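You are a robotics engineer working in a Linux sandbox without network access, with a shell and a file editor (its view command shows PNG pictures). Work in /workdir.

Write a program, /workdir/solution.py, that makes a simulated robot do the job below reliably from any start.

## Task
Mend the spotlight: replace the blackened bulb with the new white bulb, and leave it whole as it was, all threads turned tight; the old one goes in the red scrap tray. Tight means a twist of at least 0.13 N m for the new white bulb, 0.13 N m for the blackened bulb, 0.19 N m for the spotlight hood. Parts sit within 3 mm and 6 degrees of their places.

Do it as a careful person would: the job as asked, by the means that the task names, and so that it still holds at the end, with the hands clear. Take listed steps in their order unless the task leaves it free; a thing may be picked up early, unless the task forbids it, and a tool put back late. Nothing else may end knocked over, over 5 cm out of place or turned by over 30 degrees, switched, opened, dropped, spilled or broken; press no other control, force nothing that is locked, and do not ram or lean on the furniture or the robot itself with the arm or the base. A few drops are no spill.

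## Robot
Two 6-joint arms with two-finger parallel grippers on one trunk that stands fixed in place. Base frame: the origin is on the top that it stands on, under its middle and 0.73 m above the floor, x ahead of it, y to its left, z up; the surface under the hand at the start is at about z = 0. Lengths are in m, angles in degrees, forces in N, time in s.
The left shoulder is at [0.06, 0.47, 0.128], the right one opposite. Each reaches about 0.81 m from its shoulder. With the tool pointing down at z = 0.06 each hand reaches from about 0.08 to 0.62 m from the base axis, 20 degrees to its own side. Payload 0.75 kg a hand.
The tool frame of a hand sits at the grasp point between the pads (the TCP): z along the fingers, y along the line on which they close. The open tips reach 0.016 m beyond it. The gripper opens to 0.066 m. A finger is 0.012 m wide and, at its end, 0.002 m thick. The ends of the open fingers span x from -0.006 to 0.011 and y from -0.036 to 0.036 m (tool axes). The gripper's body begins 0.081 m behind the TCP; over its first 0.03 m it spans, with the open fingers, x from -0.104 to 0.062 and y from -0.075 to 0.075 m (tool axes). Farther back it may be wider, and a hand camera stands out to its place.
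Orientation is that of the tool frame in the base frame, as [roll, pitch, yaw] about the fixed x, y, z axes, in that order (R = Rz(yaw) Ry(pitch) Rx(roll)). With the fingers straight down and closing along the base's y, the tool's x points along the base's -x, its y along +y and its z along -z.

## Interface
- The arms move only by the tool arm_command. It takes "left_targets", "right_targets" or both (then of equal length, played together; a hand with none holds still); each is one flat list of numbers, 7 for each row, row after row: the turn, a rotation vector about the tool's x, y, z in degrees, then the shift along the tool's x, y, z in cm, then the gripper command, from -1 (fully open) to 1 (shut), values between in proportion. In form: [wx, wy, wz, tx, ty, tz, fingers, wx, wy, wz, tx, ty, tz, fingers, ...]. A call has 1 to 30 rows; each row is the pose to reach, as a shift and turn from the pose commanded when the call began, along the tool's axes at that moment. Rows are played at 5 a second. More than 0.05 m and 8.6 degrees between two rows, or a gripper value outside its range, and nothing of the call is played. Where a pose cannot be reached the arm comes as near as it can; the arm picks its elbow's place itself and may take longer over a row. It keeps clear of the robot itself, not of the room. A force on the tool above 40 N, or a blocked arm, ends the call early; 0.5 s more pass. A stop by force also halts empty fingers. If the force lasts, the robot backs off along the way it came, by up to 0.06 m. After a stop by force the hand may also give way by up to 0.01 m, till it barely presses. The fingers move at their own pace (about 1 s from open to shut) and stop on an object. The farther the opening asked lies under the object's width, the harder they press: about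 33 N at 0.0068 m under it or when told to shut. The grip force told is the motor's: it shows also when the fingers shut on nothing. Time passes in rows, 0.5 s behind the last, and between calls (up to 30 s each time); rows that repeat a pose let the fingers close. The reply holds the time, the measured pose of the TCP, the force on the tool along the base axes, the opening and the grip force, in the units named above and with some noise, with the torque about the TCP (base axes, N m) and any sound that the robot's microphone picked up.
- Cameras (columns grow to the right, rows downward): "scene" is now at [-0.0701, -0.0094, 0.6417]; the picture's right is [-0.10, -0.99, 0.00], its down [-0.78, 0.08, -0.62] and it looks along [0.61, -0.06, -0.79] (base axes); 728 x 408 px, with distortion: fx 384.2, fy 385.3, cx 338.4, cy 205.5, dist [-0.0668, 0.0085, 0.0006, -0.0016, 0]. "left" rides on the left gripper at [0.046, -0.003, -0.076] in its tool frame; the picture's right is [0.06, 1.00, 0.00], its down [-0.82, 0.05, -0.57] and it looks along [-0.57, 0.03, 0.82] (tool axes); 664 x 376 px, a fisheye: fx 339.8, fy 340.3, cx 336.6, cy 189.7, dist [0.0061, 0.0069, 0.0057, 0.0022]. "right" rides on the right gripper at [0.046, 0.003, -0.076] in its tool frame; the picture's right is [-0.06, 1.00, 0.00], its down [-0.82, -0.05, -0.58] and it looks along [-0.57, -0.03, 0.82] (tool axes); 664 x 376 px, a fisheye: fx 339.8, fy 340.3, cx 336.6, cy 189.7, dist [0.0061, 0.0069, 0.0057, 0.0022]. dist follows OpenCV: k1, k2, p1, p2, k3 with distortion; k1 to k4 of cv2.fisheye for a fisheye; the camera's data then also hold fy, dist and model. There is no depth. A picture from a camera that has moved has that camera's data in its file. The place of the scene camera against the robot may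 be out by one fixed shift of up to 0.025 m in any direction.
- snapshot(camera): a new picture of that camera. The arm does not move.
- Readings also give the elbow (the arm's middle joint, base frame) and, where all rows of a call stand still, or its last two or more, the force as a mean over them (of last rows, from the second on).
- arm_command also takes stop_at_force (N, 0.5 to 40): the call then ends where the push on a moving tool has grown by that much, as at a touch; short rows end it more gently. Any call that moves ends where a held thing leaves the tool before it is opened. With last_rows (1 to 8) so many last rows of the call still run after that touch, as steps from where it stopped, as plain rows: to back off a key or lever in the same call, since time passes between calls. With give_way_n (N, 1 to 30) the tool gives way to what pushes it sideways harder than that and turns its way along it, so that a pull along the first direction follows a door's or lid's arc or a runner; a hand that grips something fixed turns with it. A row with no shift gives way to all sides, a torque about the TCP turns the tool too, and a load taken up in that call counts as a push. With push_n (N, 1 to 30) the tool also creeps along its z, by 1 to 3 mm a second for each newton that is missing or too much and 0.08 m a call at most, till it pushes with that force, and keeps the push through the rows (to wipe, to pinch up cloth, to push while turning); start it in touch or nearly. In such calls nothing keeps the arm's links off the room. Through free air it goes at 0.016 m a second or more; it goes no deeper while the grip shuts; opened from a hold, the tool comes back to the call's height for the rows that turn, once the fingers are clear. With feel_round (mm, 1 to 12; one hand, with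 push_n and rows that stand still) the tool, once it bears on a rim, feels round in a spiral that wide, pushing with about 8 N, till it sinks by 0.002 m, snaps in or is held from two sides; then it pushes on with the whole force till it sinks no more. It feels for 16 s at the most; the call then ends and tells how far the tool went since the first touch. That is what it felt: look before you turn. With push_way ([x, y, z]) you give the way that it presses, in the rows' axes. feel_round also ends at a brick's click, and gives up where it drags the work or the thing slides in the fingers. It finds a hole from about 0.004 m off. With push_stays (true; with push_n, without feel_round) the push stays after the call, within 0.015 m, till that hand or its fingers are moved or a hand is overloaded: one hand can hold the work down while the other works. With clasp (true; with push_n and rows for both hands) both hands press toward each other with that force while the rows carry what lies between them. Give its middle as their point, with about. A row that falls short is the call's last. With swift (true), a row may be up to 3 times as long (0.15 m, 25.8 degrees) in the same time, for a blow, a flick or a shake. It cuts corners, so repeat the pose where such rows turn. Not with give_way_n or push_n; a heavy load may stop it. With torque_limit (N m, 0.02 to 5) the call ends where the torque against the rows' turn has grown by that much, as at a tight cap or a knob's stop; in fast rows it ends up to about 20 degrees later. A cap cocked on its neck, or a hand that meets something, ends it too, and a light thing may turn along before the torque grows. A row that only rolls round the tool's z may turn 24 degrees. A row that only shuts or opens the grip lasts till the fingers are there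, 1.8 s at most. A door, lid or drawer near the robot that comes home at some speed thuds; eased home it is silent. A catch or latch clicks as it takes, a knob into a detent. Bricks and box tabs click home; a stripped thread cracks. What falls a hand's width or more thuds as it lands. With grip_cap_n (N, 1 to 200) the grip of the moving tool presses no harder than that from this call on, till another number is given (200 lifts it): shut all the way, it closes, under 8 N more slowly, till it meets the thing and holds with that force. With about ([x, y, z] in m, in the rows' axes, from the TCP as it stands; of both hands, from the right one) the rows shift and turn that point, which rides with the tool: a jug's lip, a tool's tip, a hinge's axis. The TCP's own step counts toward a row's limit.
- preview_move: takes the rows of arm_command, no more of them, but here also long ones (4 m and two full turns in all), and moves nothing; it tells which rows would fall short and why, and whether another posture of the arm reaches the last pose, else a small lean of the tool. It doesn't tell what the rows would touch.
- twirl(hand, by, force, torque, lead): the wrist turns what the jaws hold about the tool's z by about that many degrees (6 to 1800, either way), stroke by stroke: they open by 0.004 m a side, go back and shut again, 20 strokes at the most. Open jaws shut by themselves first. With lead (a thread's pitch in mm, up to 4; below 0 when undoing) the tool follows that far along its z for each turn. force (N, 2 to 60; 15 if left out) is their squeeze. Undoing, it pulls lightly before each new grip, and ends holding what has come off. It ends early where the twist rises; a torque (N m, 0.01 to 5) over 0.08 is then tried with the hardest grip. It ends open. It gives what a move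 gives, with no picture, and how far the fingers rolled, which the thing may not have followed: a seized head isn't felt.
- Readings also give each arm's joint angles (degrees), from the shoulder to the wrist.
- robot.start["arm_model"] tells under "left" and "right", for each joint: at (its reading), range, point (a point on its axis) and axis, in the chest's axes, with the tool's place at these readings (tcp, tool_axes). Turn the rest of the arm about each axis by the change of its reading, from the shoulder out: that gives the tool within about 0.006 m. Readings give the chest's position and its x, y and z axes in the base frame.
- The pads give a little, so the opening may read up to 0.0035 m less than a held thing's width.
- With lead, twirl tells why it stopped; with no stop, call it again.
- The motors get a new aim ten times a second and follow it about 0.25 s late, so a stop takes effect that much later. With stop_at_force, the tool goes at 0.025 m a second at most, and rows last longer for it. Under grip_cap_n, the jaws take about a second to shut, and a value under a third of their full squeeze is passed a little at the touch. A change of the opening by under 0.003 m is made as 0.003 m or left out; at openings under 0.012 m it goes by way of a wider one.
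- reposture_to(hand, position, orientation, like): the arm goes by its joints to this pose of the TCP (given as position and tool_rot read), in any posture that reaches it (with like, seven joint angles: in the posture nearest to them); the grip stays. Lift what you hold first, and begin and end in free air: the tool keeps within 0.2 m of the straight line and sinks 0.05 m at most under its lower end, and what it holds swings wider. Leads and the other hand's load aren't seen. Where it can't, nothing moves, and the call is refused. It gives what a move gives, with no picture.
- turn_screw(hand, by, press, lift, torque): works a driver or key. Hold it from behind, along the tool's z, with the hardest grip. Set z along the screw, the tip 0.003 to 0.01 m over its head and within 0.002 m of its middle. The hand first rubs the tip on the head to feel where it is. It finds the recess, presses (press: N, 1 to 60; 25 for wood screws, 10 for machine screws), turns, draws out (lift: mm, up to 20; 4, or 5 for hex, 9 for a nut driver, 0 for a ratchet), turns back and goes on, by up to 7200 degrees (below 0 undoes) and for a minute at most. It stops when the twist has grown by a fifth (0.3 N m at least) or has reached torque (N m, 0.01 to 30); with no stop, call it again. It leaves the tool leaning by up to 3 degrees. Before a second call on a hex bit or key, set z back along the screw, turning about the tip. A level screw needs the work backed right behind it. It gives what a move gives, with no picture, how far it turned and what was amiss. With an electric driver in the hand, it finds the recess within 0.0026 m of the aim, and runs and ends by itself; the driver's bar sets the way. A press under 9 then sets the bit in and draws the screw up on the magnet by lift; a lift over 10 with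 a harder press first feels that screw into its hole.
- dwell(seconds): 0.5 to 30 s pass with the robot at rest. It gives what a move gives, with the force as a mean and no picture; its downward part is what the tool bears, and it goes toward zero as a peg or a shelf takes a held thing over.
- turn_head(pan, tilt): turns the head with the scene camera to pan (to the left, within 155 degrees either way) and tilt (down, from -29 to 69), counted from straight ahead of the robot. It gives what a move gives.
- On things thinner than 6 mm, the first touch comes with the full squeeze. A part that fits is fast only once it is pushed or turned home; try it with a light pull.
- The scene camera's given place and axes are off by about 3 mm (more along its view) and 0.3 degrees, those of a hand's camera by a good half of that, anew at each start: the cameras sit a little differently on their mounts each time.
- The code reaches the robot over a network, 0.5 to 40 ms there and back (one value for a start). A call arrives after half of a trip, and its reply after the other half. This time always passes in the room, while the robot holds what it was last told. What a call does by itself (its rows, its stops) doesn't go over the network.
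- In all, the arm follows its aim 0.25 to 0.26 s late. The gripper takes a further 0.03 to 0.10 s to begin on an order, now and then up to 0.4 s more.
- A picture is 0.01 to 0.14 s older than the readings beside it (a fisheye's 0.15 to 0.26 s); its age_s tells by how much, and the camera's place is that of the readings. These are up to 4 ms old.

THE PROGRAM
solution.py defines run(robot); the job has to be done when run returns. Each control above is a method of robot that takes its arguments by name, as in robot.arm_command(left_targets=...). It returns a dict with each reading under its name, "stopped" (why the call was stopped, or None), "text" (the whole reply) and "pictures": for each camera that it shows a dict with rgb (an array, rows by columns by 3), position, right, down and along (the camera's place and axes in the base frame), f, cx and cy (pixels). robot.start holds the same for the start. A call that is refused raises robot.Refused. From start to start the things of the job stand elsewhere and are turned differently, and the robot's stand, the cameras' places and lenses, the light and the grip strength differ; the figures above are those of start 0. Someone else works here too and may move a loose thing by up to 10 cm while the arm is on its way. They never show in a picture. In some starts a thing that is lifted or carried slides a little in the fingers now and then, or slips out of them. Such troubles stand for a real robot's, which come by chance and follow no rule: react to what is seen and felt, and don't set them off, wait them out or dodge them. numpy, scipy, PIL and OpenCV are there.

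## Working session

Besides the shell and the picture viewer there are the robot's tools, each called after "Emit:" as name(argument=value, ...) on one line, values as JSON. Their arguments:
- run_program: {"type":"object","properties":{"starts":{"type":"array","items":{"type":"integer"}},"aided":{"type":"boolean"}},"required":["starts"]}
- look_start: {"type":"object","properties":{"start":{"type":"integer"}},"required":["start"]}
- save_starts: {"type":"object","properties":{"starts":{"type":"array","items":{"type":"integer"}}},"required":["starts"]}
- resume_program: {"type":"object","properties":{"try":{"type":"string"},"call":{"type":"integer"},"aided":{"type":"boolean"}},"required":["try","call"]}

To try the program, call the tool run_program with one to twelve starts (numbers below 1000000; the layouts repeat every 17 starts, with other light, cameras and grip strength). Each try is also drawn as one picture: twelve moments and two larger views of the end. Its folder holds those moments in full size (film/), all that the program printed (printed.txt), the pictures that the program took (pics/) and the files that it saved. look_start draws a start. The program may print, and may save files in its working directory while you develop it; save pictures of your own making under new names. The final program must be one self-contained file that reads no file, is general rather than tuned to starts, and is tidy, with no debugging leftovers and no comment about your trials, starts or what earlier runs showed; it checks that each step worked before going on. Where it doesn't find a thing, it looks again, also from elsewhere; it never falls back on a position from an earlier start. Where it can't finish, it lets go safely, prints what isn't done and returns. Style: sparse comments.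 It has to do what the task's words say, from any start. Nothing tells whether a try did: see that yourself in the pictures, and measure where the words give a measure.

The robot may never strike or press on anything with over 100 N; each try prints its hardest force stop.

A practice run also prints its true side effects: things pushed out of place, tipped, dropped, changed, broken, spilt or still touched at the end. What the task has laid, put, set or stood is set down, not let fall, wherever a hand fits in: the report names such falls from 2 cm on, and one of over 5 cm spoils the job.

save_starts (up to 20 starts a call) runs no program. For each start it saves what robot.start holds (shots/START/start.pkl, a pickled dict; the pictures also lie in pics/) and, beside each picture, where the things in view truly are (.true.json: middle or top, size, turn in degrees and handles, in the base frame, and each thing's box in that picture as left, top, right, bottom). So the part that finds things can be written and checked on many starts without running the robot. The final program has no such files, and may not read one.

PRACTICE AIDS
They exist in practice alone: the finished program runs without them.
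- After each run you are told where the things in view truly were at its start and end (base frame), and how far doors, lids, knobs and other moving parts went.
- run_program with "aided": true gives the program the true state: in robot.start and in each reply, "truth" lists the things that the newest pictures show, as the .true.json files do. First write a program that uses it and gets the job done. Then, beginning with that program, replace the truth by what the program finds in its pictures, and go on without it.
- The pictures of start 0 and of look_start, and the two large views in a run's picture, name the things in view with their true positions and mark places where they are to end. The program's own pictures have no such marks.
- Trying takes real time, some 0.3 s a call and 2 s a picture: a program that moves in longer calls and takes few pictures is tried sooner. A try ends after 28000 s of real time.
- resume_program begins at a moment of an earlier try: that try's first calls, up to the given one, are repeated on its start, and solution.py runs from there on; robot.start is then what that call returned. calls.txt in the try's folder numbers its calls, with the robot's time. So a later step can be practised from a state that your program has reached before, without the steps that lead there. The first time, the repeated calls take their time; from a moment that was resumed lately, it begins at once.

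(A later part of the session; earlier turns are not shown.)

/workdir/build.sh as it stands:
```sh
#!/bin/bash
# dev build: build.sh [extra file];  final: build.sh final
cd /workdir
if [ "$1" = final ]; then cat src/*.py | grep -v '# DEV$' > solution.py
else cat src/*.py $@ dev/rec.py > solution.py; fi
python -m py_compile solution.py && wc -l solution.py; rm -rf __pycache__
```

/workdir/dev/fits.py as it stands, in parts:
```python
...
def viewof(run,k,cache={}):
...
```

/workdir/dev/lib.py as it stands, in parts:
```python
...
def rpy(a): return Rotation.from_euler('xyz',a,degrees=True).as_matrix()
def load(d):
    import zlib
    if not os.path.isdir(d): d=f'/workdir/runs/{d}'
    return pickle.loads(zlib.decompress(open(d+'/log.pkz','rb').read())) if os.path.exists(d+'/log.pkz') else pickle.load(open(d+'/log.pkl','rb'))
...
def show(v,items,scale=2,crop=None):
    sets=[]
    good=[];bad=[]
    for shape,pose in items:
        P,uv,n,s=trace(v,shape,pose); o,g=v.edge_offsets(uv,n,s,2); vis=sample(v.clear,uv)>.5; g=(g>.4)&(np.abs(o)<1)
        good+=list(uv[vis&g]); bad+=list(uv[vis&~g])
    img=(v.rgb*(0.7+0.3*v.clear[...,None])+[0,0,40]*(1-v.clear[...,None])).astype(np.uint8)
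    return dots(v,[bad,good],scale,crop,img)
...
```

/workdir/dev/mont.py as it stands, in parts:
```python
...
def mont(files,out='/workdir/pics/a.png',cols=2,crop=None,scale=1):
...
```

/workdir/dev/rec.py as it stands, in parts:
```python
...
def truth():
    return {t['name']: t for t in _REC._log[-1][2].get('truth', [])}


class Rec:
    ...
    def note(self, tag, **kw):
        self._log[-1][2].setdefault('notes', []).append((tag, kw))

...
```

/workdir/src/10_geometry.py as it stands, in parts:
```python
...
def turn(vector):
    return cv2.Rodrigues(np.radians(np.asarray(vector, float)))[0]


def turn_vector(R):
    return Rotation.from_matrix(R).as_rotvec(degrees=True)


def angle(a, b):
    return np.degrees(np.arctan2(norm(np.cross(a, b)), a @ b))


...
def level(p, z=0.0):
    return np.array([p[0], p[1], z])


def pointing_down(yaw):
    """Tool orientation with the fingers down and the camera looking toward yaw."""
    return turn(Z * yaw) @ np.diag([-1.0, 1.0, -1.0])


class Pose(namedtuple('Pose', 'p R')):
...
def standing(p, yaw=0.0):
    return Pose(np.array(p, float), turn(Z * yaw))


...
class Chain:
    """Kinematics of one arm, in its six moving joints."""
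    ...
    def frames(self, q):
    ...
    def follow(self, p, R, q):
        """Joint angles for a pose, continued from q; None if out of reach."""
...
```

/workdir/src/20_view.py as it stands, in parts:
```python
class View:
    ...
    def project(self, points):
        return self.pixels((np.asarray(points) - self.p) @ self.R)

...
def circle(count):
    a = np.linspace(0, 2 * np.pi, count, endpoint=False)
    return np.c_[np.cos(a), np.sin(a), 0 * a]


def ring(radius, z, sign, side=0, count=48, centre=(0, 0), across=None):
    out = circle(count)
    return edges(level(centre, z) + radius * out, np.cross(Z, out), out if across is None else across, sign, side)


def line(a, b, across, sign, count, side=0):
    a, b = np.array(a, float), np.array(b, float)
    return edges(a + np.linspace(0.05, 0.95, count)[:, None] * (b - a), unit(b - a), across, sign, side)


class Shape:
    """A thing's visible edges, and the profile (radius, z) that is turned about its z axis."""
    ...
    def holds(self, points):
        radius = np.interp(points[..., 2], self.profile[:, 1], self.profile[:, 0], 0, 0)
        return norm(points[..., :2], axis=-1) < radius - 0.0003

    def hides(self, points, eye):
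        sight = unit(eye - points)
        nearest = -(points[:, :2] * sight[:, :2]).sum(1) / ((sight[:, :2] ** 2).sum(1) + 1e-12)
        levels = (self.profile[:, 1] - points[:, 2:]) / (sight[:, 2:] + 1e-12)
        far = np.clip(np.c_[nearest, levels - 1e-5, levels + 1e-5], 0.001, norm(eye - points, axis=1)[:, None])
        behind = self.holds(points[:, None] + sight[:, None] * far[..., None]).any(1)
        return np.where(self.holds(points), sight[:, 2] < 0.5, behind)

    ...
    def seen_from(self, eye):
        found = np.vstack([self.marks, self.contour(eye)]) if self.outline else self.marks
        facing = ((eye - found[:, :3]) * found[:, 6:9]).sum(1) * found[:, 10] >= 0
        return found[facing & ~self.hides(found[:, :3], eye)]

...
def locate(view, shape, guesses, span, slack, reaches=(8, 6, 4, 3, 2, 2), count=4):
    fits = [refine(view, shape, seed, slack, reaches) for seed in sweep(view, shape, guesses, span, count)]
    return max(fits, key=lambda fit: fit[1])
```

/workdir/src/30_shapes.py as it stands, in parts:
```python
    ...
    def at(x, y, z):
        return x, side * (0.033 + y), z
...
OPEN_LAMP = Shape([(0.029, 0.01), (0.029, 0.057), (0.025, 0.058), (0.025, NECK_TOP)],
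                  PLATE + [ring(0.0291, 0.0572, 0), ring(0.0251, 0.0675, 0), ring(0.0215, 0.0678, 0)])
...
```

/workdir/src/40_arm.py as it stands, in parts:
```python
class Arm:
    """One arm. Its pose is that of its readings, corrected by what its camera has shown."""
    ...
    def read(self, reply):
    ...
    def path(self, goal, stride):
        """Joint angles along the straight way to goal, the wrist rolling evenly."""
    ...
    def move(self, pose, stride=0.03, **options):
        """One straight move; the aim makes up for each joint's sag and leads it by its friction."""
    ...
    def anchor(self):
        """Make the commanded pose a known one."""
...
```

View /workdir/pics/a.png

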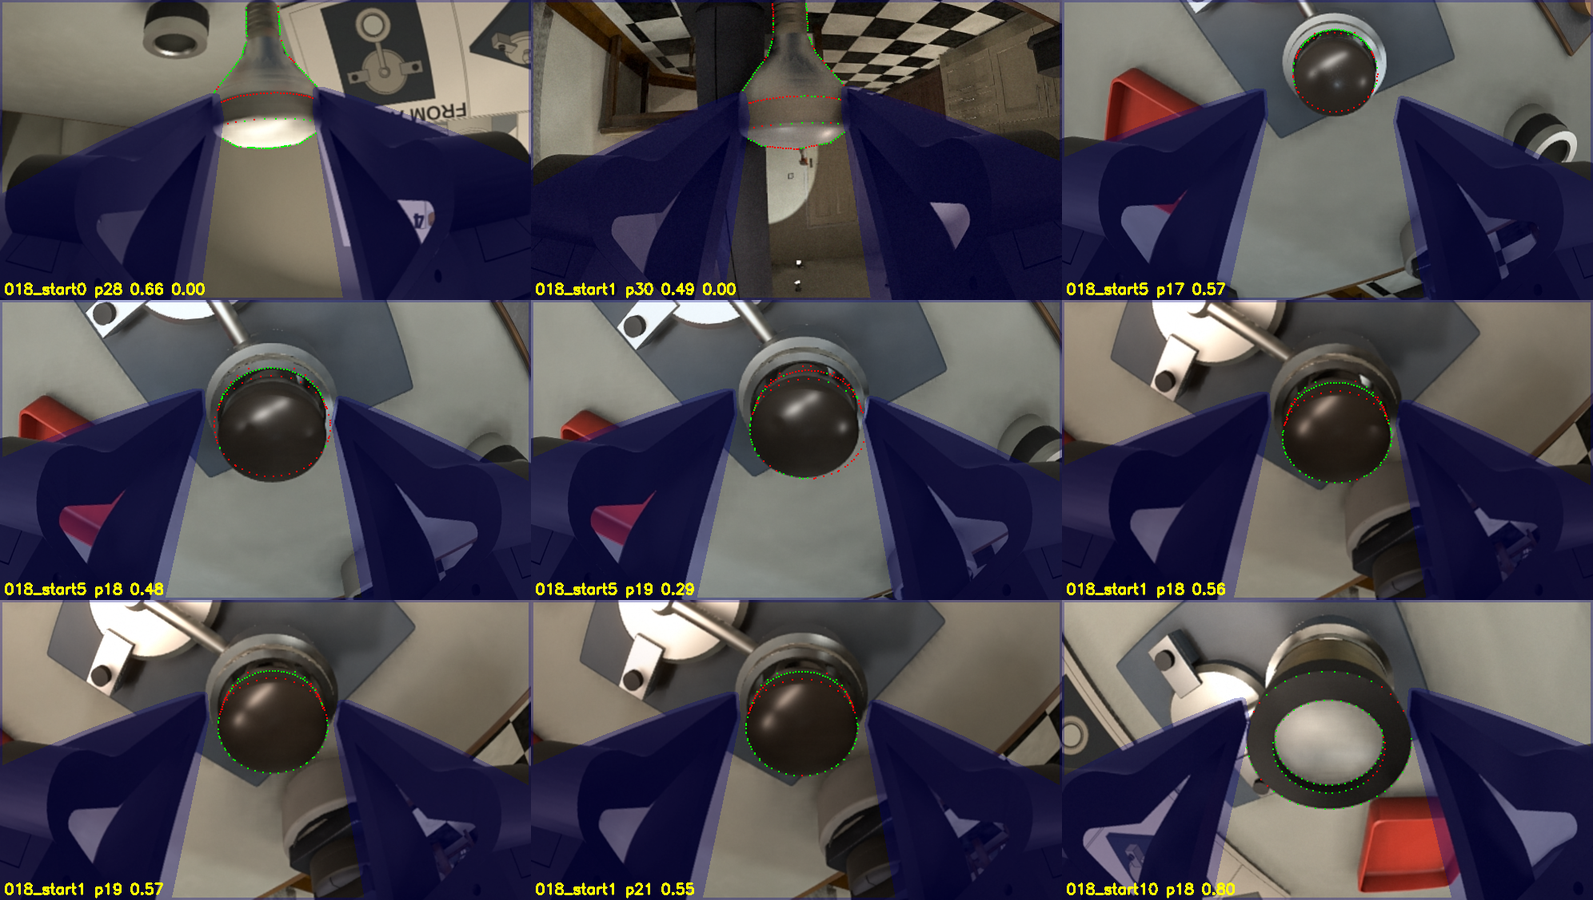

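```bash
cd /workdir/dev && cat > c2.py <<'EOF'
from fits import *
def lamp_with_bulb(z,sign):
    head=[(0.0195, z+0.0447),(0.0195, z+0.0496), (0.0195, z+0.0576), (0.0122, z+0.0622), (0, z+0.064)]
    return Shape(list(OPEN_LAMP.profile)+[(0.0195,0.0681)]+head,[OPEN_LAMP.marks,ring(0.0195, z+0.0496, sign, count=60, across=Z)],[None]*6+[-sign]*3)
out=[]
for run,k,z in (('018_start5',17,0),('018_start5',18,0),('018_start5',19,2.4),('018_start1',18,0),('018_start1',21,2.4),('017',18,0),('017',20,0),('017',23,7.2)):
    v=viewof(run,k); S=lamp_with_bulb(.026+z/1000,-1); g=standing(level(v.fits[0][1].p),v.truth['swivel spotlight']['yaw']+90)
    f,sc=locate(v,S,[g],.012,(.004,1.)); print(run,k,round(sc,2),f.at(Z*.08)*1000,angle(f.axis,Z))
    c=v.project(f.at(Z*.07)); out.append(show(v,[(S,f)],2 if k in(17,) and 0 else 2,(c[0]-100,c[1]-100,c[0]+100,c[1]+110)))
mont(out,cols=4)
EOF
python c2.py
```

```text
018_start5 17 0.64 [260.1919 -19.7047  80.1536] 0.4073092553349708
018_start5 18 0.57 [260.0489 -19.2752  79.8693] 0.35531312123927034
018_start5 19 0.59 [259.548  -22.6546  79.899 ] 0.3511725818431694
018_start1 18 0.53 [105.5015 -49.0567  82.1628] 0.25652382078575453
018_start1 21 0.55 [105.8476 -48.9838  82.4834] 0.27141165743015355
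017 18 0.68 [281.6661 -41.5033  79.1359] 0.27081365154232195
017 20 0.61 [281.8928 -41.9182  79.0805] 0.2598242984716141
017 23 0.67 [281.9496 -42.5043  79.1777] 0.3380211236318147
```

View /workdir/pics/a.png

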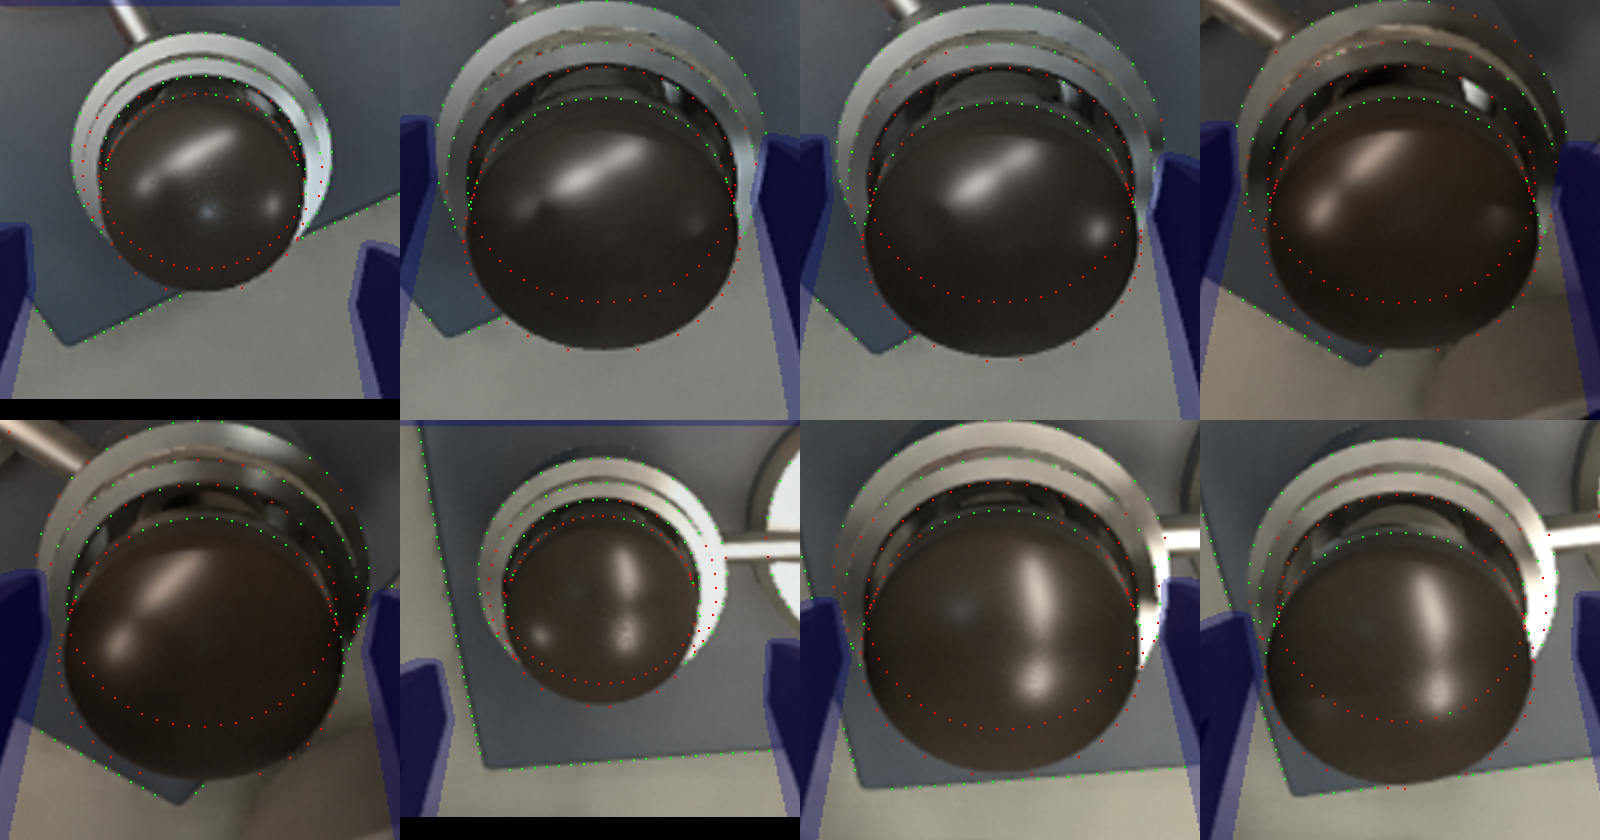

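```bash
cd /workdir/dev && python - <<'EOF'
exec(open('c2.py').read().split("out=[]")[0])
S=lamp_with_bulb(.026,-1)
eye=np.array([.046,0,.16]); P=np.array([[-.0195,0,.0756]])
print(S.profile, S.hides(P,eye), S.holds(P))
E=S.seen_from(eye); print(np.unique(E[:,2].round(4),return_counts=True))
E=E[abs(E[:,2]-.0756)<1e-4]; print(E[:,0].min())
EOF
```

```text
[[0.029  0.01  ]
 [0.029  0.057 ]
 [0.025  0.058 ]
 [0.025  0.068 ]
 [0.0195 0.0681]
 [0.0195 0.0707]
 [0.0195 0.0756]
 [0.0195 0.0836]
 [0.0122 0.0882]
 [0.     0.09  ]] [ True] [False]
(array([0.009 , 0.0237, 0.0572, 0.0675, 0.0678, 0.0756, 0.0761, 0.0771, 0.0781, 0.0791, 0.0801, 0.0811, 0.0821, 0.0831, 0.0836]), array([140,  40,  29,  29,  48,  25,   2,   2,   2,   2,   2,   2,   2,   2,  24]))
0.006025831390311471
```

```bash
cd /workdir/dev && cat > c3.py <<'EOF'
from lib import *
def series(run,side='right'):
    L=load(run); ch=Chain(L[0][2]['arm_model'][side],np.array(L[0][2]['chest position'])); A=None; out=[]
    for i,(n,kw,r) in enumerate(L):
        if side+'_position' not in r: continue
        P=Pose(np.array(r[side+'_position']),rpy(r[side+'_tool_rot'])); q=ch.follow(*P,np.array(r[side+'_joint angles'])[ch.moving]); rows=0
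        if n=='reposture_to' and kw['hand']==side: A=Pose(np.array(kw['position']),rpy(kw['orientation']))
        elif A is not None and side+'_targets' in kw:
            t=np.array(kw[side+'_targets']).reshape(-1,7); rows=len(t); A=A@Pose(t[-1,3:6]/100,turn(t[-1,:3]))
            if r['stopped']: A=P
        if A is not None: out.append(dict(i=i,n=n,rows=rows,t=r['t'],q=q,a=ch.follow(*A,q),P=P,A=A,F=np.array(r[side+'_wrist_force']),T=np.array(r[side+'_wrist_torque']),g=r[side+'_grip_force']))
    return ch,out
if __name__=='__main__':
    np.set_printoptions(precision=2,floatmode='fixed',sign=' ')
    ch,S=series('018_start5')
    for b,s in zip(S,S[1:]):
        if 34<=s['i']<=77:
            here,_,pts,ax=ch.frames(s['q']); J=np.hstack([np.cross(ax,here-pts),ax])
            print(s['i'],s['rows'],'da',(s['a']-b['a'])[:5],'dq',(s['q']-b['q'])[:5],'a-q',(s['a']-s['q'])[:5],'tau',(J@np.r_[s['F'],s['T']])[:3])
EOF
python c3.py
```

```text
34 1 da [ 0.04  0.78 -0.84 -0.16 -0.35] dq [ 0.11  0.05 -0.39 -0.27 -0.18] a-q [ 0.15 -0.38 -0.73 -0.04 -0.30] tau [-0.22  0.09  1.07]
35 8 da [-0.15  1.32  7.14  0.24 -7.78] dq [ 0.00  1.33  6.30 -0.04 -7.55] a-q [ 0.00 -0.38  0.11  0.23 -0.54] tau [ 0.25 -0.66 -0.42]
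36 0 da [ 0.00 -0.00  0.00 -0.00 -0.00] dq [ 0.02  0.08  0.09  0.00 -0.16] a-q [-0.02 -0.46  0.03  0.23 -0.37] tau [-0.12 -0.55 -0.18]
38 1 da [-0.24 -1.05  0.23  0.20 -0.11] dq [-0.03  0.03  0.40  0.00 -0.43] a-q [-0.23 -1.54 -0.15  0.42 -0.05] tau [ 0.21  0.11 -0.22]
39 1 da [-0.09 -0.43 -0.77  0.20  0.46] dq [-0.20 -0.03 -0.43  0.51  0.41] a-q [-0.13 -1.95 -0.49  0.11 -0.00] tau [-0.07  0.96  0.43]
40 1 da [ 0.23 -0.13  0.86 -0.39 -0.17] dq [-0.02 -0.07  0.12 -0.14 -0.01] a-q [ 0.12 -2.00  0.25 -0.14 -0.16] tau [ 0.00 -0.18 -1.35]
41 1 da [-0.00 -0.00  0.00  0.00 -0.00] dq [ 0.08 -0.25  0.56 -0.12 -0.50] a-q [ 0.04 -1.75 -0.31 -0.01  0.34] tau [ 0.02  0.99 -1.01]
42 11 da [-0.00 -0.01 -0.03  0.02  0.08] dq [-0.16 -0.09  0.11 -0.03  0.05] a-q [ 0.20 -1.67 -0.45  0.04  0.38] tau [-0.44  0.83 -1.62]
43 13 da [ 0.00 -0.04 -0.13 -0.06  0.13] dq [ 0.20 -0.02 -0.19  0.09  0.49] a-q [ 0.01 -1.68 -0.39 -0.11  0.01] tau [-0.41  0.64  0.03]
44 1 da [ 0.00  0.00 -0.00 -0.00  0.00] dq [-0.00 -0.00 -0.04  0.00  0.05] a-q [ 0.01 -1.68 -0.36 -0.11 -0.04] tau [ 0.14  0.22 -0.59]
45 16 da [-0.00 -0.00  0.01  0.04 -0.00] dq [ 0.00 -0.14  0.13 -0.20 -0.07] a-q [ 0.00 -1.54 -0.48  0.13  0.03] tau [ 0.30  0.08  0.01]
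46 0 da [-0.00  0.00 -0.00  0.00  0.00] dq [ 0.00 -0.01 -0.04 -0.00  0.05] a-q [ 0.00 -1.53 -0.45  0.13 -0.02] tau [-0.00  0.25  0.34]
48 1 da [ 0.04  1.48 -0.96  0.14 -0.02] dq [ 0.02 -0.06 -0.07 -0.05 -0.23] a-q [ 0.03  0.01 -1.33  0.32  0.19] tau [ 0.11  0.19  1.03]
49 1 da [ 0.00  0.35 -0.29  0.18  0.30] dq [ 0.02  0.44 -0.34  0.28  0.03] a-q [ 0.01 -0.08 -1.28  0.23  0.46] tau [ 0.19  0.17  1.32]
50 1 da [-0.05 -0.75  0.23 -0.19  0.19] dq [-0.02  0.05 -0.37  0.00  0.55] a-q [-0.02 -0.88 -0.68  0.04  0.10] tau [ 0.18  0.13  0.37]
51 1 da [-0.01 -0.68  0.84 -0.15 -0.50] dq [-0.02  0.01  0.37 -0.18 -0.24] a-q [-0.00 -1.56 -0.21  0.07 -0.17] tau [-0.24 -0.21 -0.96]
52 1 da [ 0.05 -0.15  0.05  0.07 -0.12] dq [ 0.02  0.00 -0.02 -0.01 -0.21] a-q [ 0.02 -1.71 -0.14  0.14 -0.08] tau [-0.23  0.13 -1.12]
53 1 da [ 0.00 -0.15  0.07  0.08  0.15] dq [ 0.02 -0.07  0.30  0.24  0.00] a-q [ 0.01 -1.79 -0.37 -0.02  0.07] tau [ 0.29  0.54 -0.96]
54 1 da [-0.03 -0.08 -0.82 -0.23  0.15] dq [-0.04 -0.15 -0.02 -0.19  0.08] a-q [ 0.01 -1.71 -1.17 -0.06  0.14] tau [ 0.51  0.34 -0.16]
55 1 da [ 0.05  0.62 -0.21  0.00  0.01] dq [ 0.02 -0.04 -0.57 -0.06  0.03] a-q [ 0.04 -1.05 -0.81  0.00  0.11] tau [ 0.42  0.62  0.84]
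56 1 da [-0.00  0.00 -0.00  0.00  0.00] dq [ 0.05 -0.01 -0.06  0.09  0.11] a-q [-0.00 -1.04 -0.75 -0.09  0.00] tau [ 0.29  0.17  0.40]
57 16 da [-0.00 -0.05 -0.17 -0.04  0.22] dq [-0.09 -0.01 -0.19 -0.29  0.24] a-q [ 0.09 -1.09 -0.73  0.16 -0.02] tau [-0.14 -0.16 -0.26]
58 1 da [ 0.00  0.00 -0.00 -0.00  0.00] dq [ 0.01 -0.01 -0.09  0.00  0.10] a-q [ 0.07 -1.08 -0.64  0.16 -0.11] tau [ 0.00  0.82  1.05]
59 16 da [-0.00 -0.00  0.01  0.04 -0.00] dq [ 0.04 -0.09 -0.06  0.24 -0.02] a-q [ 0.03 -1.00 -0.57 -0.05 -0.10] tau [-0.46 -0.30 -0.54]
60 0 da [-0.00  0.00 -0.00  0.00  0.00] dq [ 0.00 -0.00  0.01 -0.00 -0.01] a-q [ 0.03 -0.99 -0.58 -0.04 -0.09] tau [-0.01 -0.10 -0.36]
62 1 da [ 0.06  0.18 -0.04  0.03  0.56] dq [-0.02 -0.00 -0.02  0.05  0.15] a-q [ 0.10 -0.82 -0.60 -0.06  0.32] tau [ 0.12  0.33  0.06]
63 1 da [ 0.06  0.70  1.18 -0.04 -0.51] dq [-0.03 -0.02  1.08 -0.07 -0.43] a-q [ 0.19 -0.10 -0.50 -0.02  0.24] tau [ 0.05 -0.67 -0.44]
64 0 da [-0.00 -0.00  0.00  0.00 -0.00] dq [ 0.04  0.04  0.01 -0.04  0.04] a-q [ 0.15 -0.13 -0.52  0.02  0.20] tau [-0.02 -0.54 -0.60]
66 1 da [-0.00  0.18 -1.13  0.13  0.09] dq [ 0.02  0.54 -1.10  0.04  0.47] a-q [ 0.13 -0.49 -0.55  0.11 -0.18] tau [ 0.21  0.30  1.23]
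67 1 da [-0.04 -1.56  1.17  0.07 -0.46] dq [ 0.00 -0.06  0.61  0.23 -0.32] a-q [ 0.08 -1.99  0.00 -0.05 -0.32] tau [-0.23 -0.33 -1.61]
68 1 da [-0.05 -0.30 -0.22 -0.25 -0.10] dq [ 0.01 -0.38 -0.04 -0.25 -0.25] a-q [ 0.02 -1.91 -0.18 -0.06 -0.16] tau [ 0.15 -0.15 -1.29]
69 1 da [ 0.00  0.00 -0.00 -0.00  0.00] dq [-0.00 -0.02  0.02  0.00  0.00] a-q [ 0.03 -1.89 -0.20 -0.06 -0.16] tau [ 0.08 -0.27 -1.61]
70 16 da [-0.00 -0.05 -0.17 -0.04  0.22] dq [-0.08 -0.20  0.12 -0.10 -0.10] a-q [ 0.11 -1.74 -0.48  0.01  0.15] tau [-0.48 -0.27 -1.05]
71 1 da [ 0.00 -0.00  0.00 -0.00 -0.00] dq [ 0.02 -0.07  0.22 -0.04 -0.23] a-q [ 0.09 -1.67 -0.70  0.05  0.39] tau [ 0.12 -0.31 -1.44]
72 16 da [-0.00 -0.00  0.01  0.04 -0.00] dq [ 0.03 -0.16  0.05  0.10  0.26] a-q [ 0.05 -1.52 -0.74 -0.02  0.13] tau [-0.53  0.10 -0.64]
73 0 da [-0.00  0.00 -0.00  0.00  0.00] dq [-0.01 -0.02 -0.01 -0.00  0.02] a-q [ 0.07 -1.50 -0.73 -0.02  0.11] tau [ 0.03  0.47 -0.32]
75 1 da [ 0.03  1.66 -0.91  0.15  0.52] dq [ 0.02  0.36 -0.66 -0.05  0.39] a-q [ 0.08 -0.20 -0.98  0.18  0.24] tau [ 0.71  0.79  1.61]
76 1 da [-0.01  0.10  0.77  0.18 -0.01] dq [-0.02  0.11  0.21  0.14  0.08] a-q [ 0.09 -0.21 -0.42  0.22  0.14] tau [ 0.21 -0.23  0.06]
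77 1 da [ 0.00 -0.00  0.00 -0.00 -0.00] dq [-0.10  0.12  0.02  0.05 -0.00] a-q [ 0.20 -0.33 -0.43  0.17  0.14] tau [-0.15 -0.34  0.11]
```

```bash
cd /workdir && cat > dev/x3.py <<'EOF'


def run(robot):
    a = Arm(robot, 'right')
    a.move(Pose(np.array([0.26, -0.05, 0.17]), pointing_down(60))); a.anchor()
    def go(tag, rows):
        robot.arm_command(right_targets=[float(x) for r in rows for x in (*r, -1)]); robot.note(tag)
    for i in range(16): go('zero', [[0] * 6])
    for i in range(24): go('tiny', [[0, 0, 0, 0.001 * (-1) ** i, 0, 0]])
    for i in range(24): go('0.2mm', [[0, 0, 0, 0.02 * (-1) ** i, 0, 0]])
    for i in range(24): go('0.6mm', [[0, 0, 0, 0.06 * (-1) ** i, 0, 0]])
    for i in range(24): go('2mm', [[0, 0, 0, 0.2 * (-1) ** i, 0, 0]])
    for i in range(24): go('10mm', [[0, 0, 0, 1 * (-1) ** i, 0, 0]])
    for i in range(24): go('10mm x5', [[0, 0, 0, 1 * (-1) ** i, 0, 0]] * 5)
    for i in range(24): go('z30', [[0, 0, 0, 0, 0, 3 * (-1) ** i]] * 2)
EOF
./build.sh dev/x3.py
```

```text
1286 solution.py
```

Emit:
run_program(starts=[5,6], aided=true)

```text
start 5: the program ran to its end; ended at 162 s after 186 calls; force stops 0; side effects: none; picture: runs/019_start5/film.png
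truly, at the start (base frame, m): swivel spotlight middle [0.311, -0.023, 0.034], turned -96.0 degrees; frosted lens middle [0.266, -0.019, 0.099], turned -96.0 degrees; new white bulb middle [0.301, -0.199, 0.015], turned -110.0 degrees; spotlight hood middle [0.266, -0.019, 0.086], turned -96.0 degrees; dud tray top [0.288, 0.179, 0.004], turned -70.0 degrees; red scrap tray middle [0.288, 0.179, 0.015], turned -70.0 degrees; leaflet middle [0.573, -0.023, 0.133], turned -99.0 degrees; bulb board middle [0.208, -0.236, 0.015], turned -69.0 degrees
truly, at the end (base frame, m): swivel spotlight middle [0.311, -0.023, 0.034], turned -96.0 degrees; frosted lens middle [0.266, -0.019, 0.099], turned -96.0 degrees; new white bulb middle [0.301, -0.199, 0.015], turned -110.0 degrees; spotlight hood middle [0.266, -0.019, 0.086], turned -96.0 degrees; dud tray top [0.288, 0.179, 0.004], turned -70.0 degrees; bulb board middle [0.208, -0.236, 0.015], turned -69.0 degrees; red scrap tray middle [0.288, 0.179, 0.015], turned -70.0 degrees; leaflet middle [0.573, -0.023, 0.133], turned -99.0 degrees

start 6: the program ran to its end; ended at 165 s after 186 calls; force stops 0; side effects: none; picture: runs/019_start6/film.png
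truly, at the start (base frame, m): swivel spotlight middle [0.302, -0.016, 0.034], turned -95.0 degrees; frosted lens middle [0.257, -0.012, 0.099], turned -95.0 degrees; new white bulb middle [0.173, -0.197, 0.018], turned 19.0 degrees; spotlight hood middle [0.257, -0.012, 0.086], turned -95.0 degrees; dud tray top [0.25, 0.246, 0.004], turned -110.0 degrees; leaflet middle [0.529, 0.015, 0.133], turned -89.0 degrees; bulb board middle [0.225, -0.187, 0.015], turned -99.0 degrees; red scrap tray middle [0.25, 0.246, 0.015], turned -110.0 degrees
truly, at the end (base frame, m): swivel spotlight middle [0.302, -0.016, 0.034], turned -95.0 degrees; frosted lens middle [0.257, -0.012, 0.099], turned -95.0 degrees; new white bulb middle [0.173, -0.197, 0.018], turned 19.0 degrees; spotlight hood middle [0.257, -0.012, 0.086], turned -95.0 degrees; dud tray top [0.25, 0.246, 0.004], turned -110.0 degrees; bulb board middle [0.225, -0.187, 0.015], turned -99.0 degrees; leaflet middle [0.529, 0.015, 0.133], turned -89.0 degrees; red scrap tray middle [0.25, 0.246, 0.015], turned -110.0 degrees
```

```bash
cd /workdir/dev && cat > c4.py <<'EOF'
from c3 import *
np.set_printoptions(precision=2,floatmode='fixed',sign=' ')
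for run in ('019_start5','019_start6'):
    ch,S=series(run); L=load(run); G={}
    for s in S:
        for tag,_ in L[s['i']][2].get('notes',[]): G.setdefault(tag,[]).append(s)
    for tag,g in G.items():
        q=np.array([s['q'] for s in g])[2:]; p=np.array([s['P'].p for s in g])[2:]*1000; r=np.array([turn_vector(s['P'].R@g[0]['P'].R.T) for s in g])[2:]
        f=lambda x:np.sqrt((x[::2].var(0)+x[1::2].var(0))/2)
        e=np.array([s['a']-s['q'] for s in g])[2:]
        print(tag.ljust(8),'p',f(p),'r',f(r),'q',f(q),'fric',(e[::2].mean(0)-e[1::2].mean(0))[[1,2,4]]/2,'F',f(np.array([s['F'] for s in g])))
EOF
python c4.py
```

```text
zero     p [ 0.12  0.07  0.59] r [ 0.04  0.05  0.14] q [ 0.02  0.03  0.08  0.03  0.06  0.14] fric [ 0.01 -0.00  0.01] F [ 0.50  0.56  0.65]
tiny     p [ 0.23  0.05  0.46] r [ 0.06  0.04  0.06] q [ 0.02  0.04  0.06  0.01  0.05  0.04] fric [ 0.00 -0.00  0.01] F [ 0.44  0.69  0.57]
0.2mm    p [ 0.06  0.21  0.18] r [ 0.04  0.03  0.03] q [ 0.01  0.07  0.08  0.01  0.06  0.02] fric [-0.02  0.03 -0.01] F [ 0.53  0.51  0.39]
0.6mm    p [ 0.18  0.11  0.35] r [ 0.03  0.02  0.14] q [ 0.02  0.01  0.07  0.00  0.04  0.12] fric [-0.06  0.10 -0.04] F [ 0.49  1.26  0.71]
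2mm      p [ 0.30  0.26  0.24] r [ 0.02  0.04  0.12] q [ 0.03  0.03  0.03  0.05  0.04  0.09] fric [-0.21  0.34 -0.12] F [ 0.45  0.89  0.69]
10mm     p [ 0.40  0.21  0.36] r [ 0.05  0.03  0.06] q [ 0.04  0.06  0.11  0.03  0.09  0.07] fric [-0.78  0.62 -0.17] F [ 0.68  0.45  0.58]
10mm x5  p [ 0.23  0.31  0.33] r [ 0.05  0.03  0.03] q [ 0.03  0.08  0.11  0.00  0.10  0.04] fric [-0.75  0.51 -0.12] F [ 0.48  0.52  0.53]
z30      p [ 0.35  0.32  0.73] r [ 0.10  0.04  0.04] q [ 0.04  0.04  0.13  0.04  0.09  0.05] fric [ 0.32  0.52 -0.15] F [ 0.64  0.89  0.68]
zero     p [ 3.06  1.27  2.16] r [ 0.24  0.21  1.10] q [ 0.38  0.20  0.10  0.07  0.02  0.74] fric [ 0.01  0.02 -0.01] F [ 0.60  1.12  1.21]
tiny     p [ 0.04  0.02  0.09] r [ 0.00  0.00  0.00] q [ 0.00  0.01  0.02  0.00  0.02  0.00] fric [ 0.00 -0.00  0.00] F [ 0.48  0.46  0.49]
0.2mm    p [ 0.00  0.00  0.06] r [ 0.00  0.00  0.00] q [ 0.00  0.00  0.01  0.00  0.01  0.00] fric [-0.02  0.03 -0.01] F [ 0.55  0.63  0.58]
0.6mm    p [ 0.07  0.03  0.09] r [ 0.04  0.03  0.00] q [ 0.01  0.03  0.04  0.00  0.05  0.01] fric [-0.06  0.10 -0.03] F [ 0.53  1.04  1.02]
2mm      p [ 0.19  0.11  0.36] r [ 0.03  0.06  0.11] q [ 0.01  0.02  0.07  0.05  0.03  0.11] fric [-0.22  0.34 -0.12] F [ 0.65  0.97  0.69]
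10mm     p [ 0.62  0.41  0.48] r [ 0.09  0.05  0.07] q [ 0.06  0.15  0.25  0.01  0.17  0.07] fric [-0.82  0.63 -0.20] F [ 0.45  0.43  0.59]
10mm x5  p [ 0.42  0.33  0.48] r [ 0.05  0.04  0.07] q [ 0.06  0.09  0.13  0.03  0.11  0.07] fric [-0.73  0.44 -0.12] F [ 0.39  0.52  0.50]
z30      p [ 0.47  0.42  1.05] r [ 0.12  0.07  0.12] q [ 0.06  0.06  0.17  0.01  0.16  0.12] fric [ 0.31  0.51 -0.21] F [ 0.43  1.11  0.48]
```

```bash
cd /workdir/dev && python - <<'EOF'
from c3 import *
import matplotlib
EOF
python - <<'EOF'
import sys; sys.path.insert(0,'/workdir/dev')
from c3 import *
ims=[]
for run in ('019_start5','019_start6'):
    ch,S=series(run); e=np.array([s['a']-s['q'] for s in S]); im=np.full((900,760,3),255,np.uint8)
    for j in range(6):
        y0=75+150*j; m=np.median(e[:,j]); cv2.line(im,(0,y0),(760,y0),(200,200,200)); cv2.putText(im,f'q{j+1} med {m:.2f} (70px/deg)',(500,y0-55),0,.5,(0,0,0))
        for i,x in enumerate(e[:,j]): cv2.circle(im,(4*i+4,int(y0-70*(x-m))),2,(255*(i%2),0,255*(1-i%2)),-1)
    ims.append(im)
mont(ims,cols=2)
EOF
```

```text
Traceback (most recent call last):
  File "<stdin>", line 2, in <module>
ModuleNotFoundError: No module named 'matplotlib'
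```

View /workdir/pics/a.png

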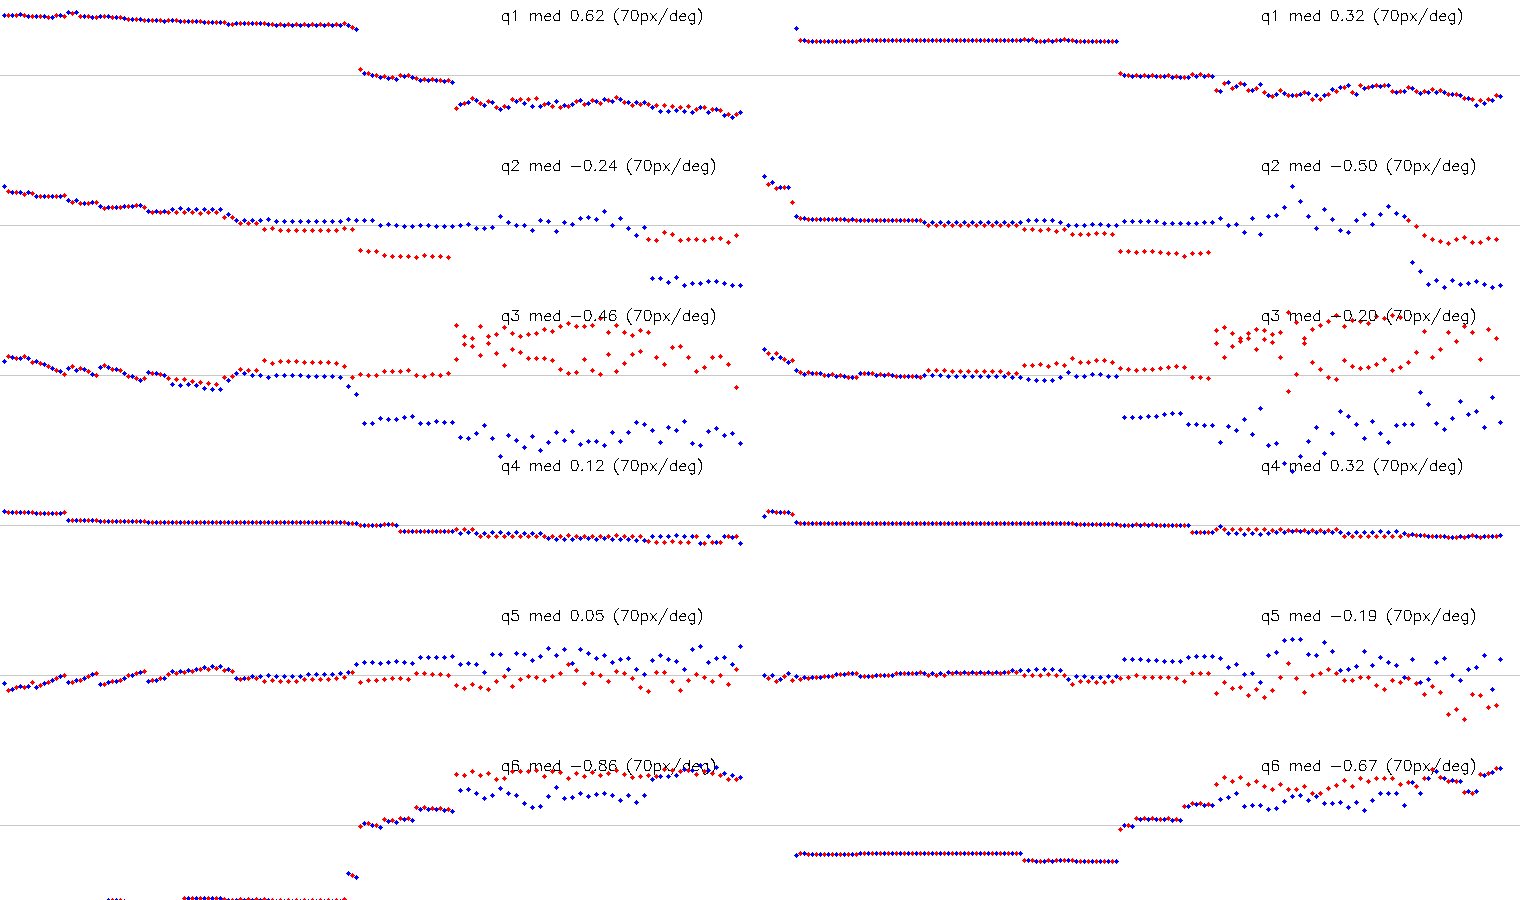

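```bash
cd /workdir/dev && cat > c5.py <<'EOF'
from c3 import *
runs=sys.argv[1:]; ims=[np.full((420,500,3),255,np.uint8) for j in range(6)]
cols=[(255,0,0),(0,160,0),(0,0,255),(200,0,200),(0,150,150),(150,100,0)]
for j,im in enumerate(ims):
    k=100 if j in(1,2) else 300
    for x in np.arange(-3,3,.5 if j in(1,2) else .1): cv2.line(im,(int(250+k*x),0),(int(250+k*x),420),(225,)*3); cv2.line(im,(0,int(210+k*x)),(500,int(210+k*x)),(225,)*3)
    cv2.line(im,(250,0),(250,420),(0,0,0)); cv2.line(im,(0,210),(500,210),(0,0,0)); cv2.putText(im,f'q{j+1}',(5,15),0,.5,(0,0,0))
for c,run in zip(cols,runs):
    ch,S=series(run)
    for b,s in zip(S,S[1:]):
        if s['rows']==1 and np.abs(s['a']-b['a']).max()>.02 and s['g']<5 and .08<s['P'].p[2]<.12:
            for j in range(6):
                k=100 if j in(1,2) else 300
                cv2.circle(ims[j],(int(250+k*((s['a']-b['q'])[j]+(0,.8,.5,0,0,0)[j])),int(210-k*(s['q']-b['q'])[j])),2,c,-1)
mont(ims,cols=3)
EOF
python c5.py 017_start0 018_start0 018_start1 018_start5 018_start10
```

```text
(no output)
```

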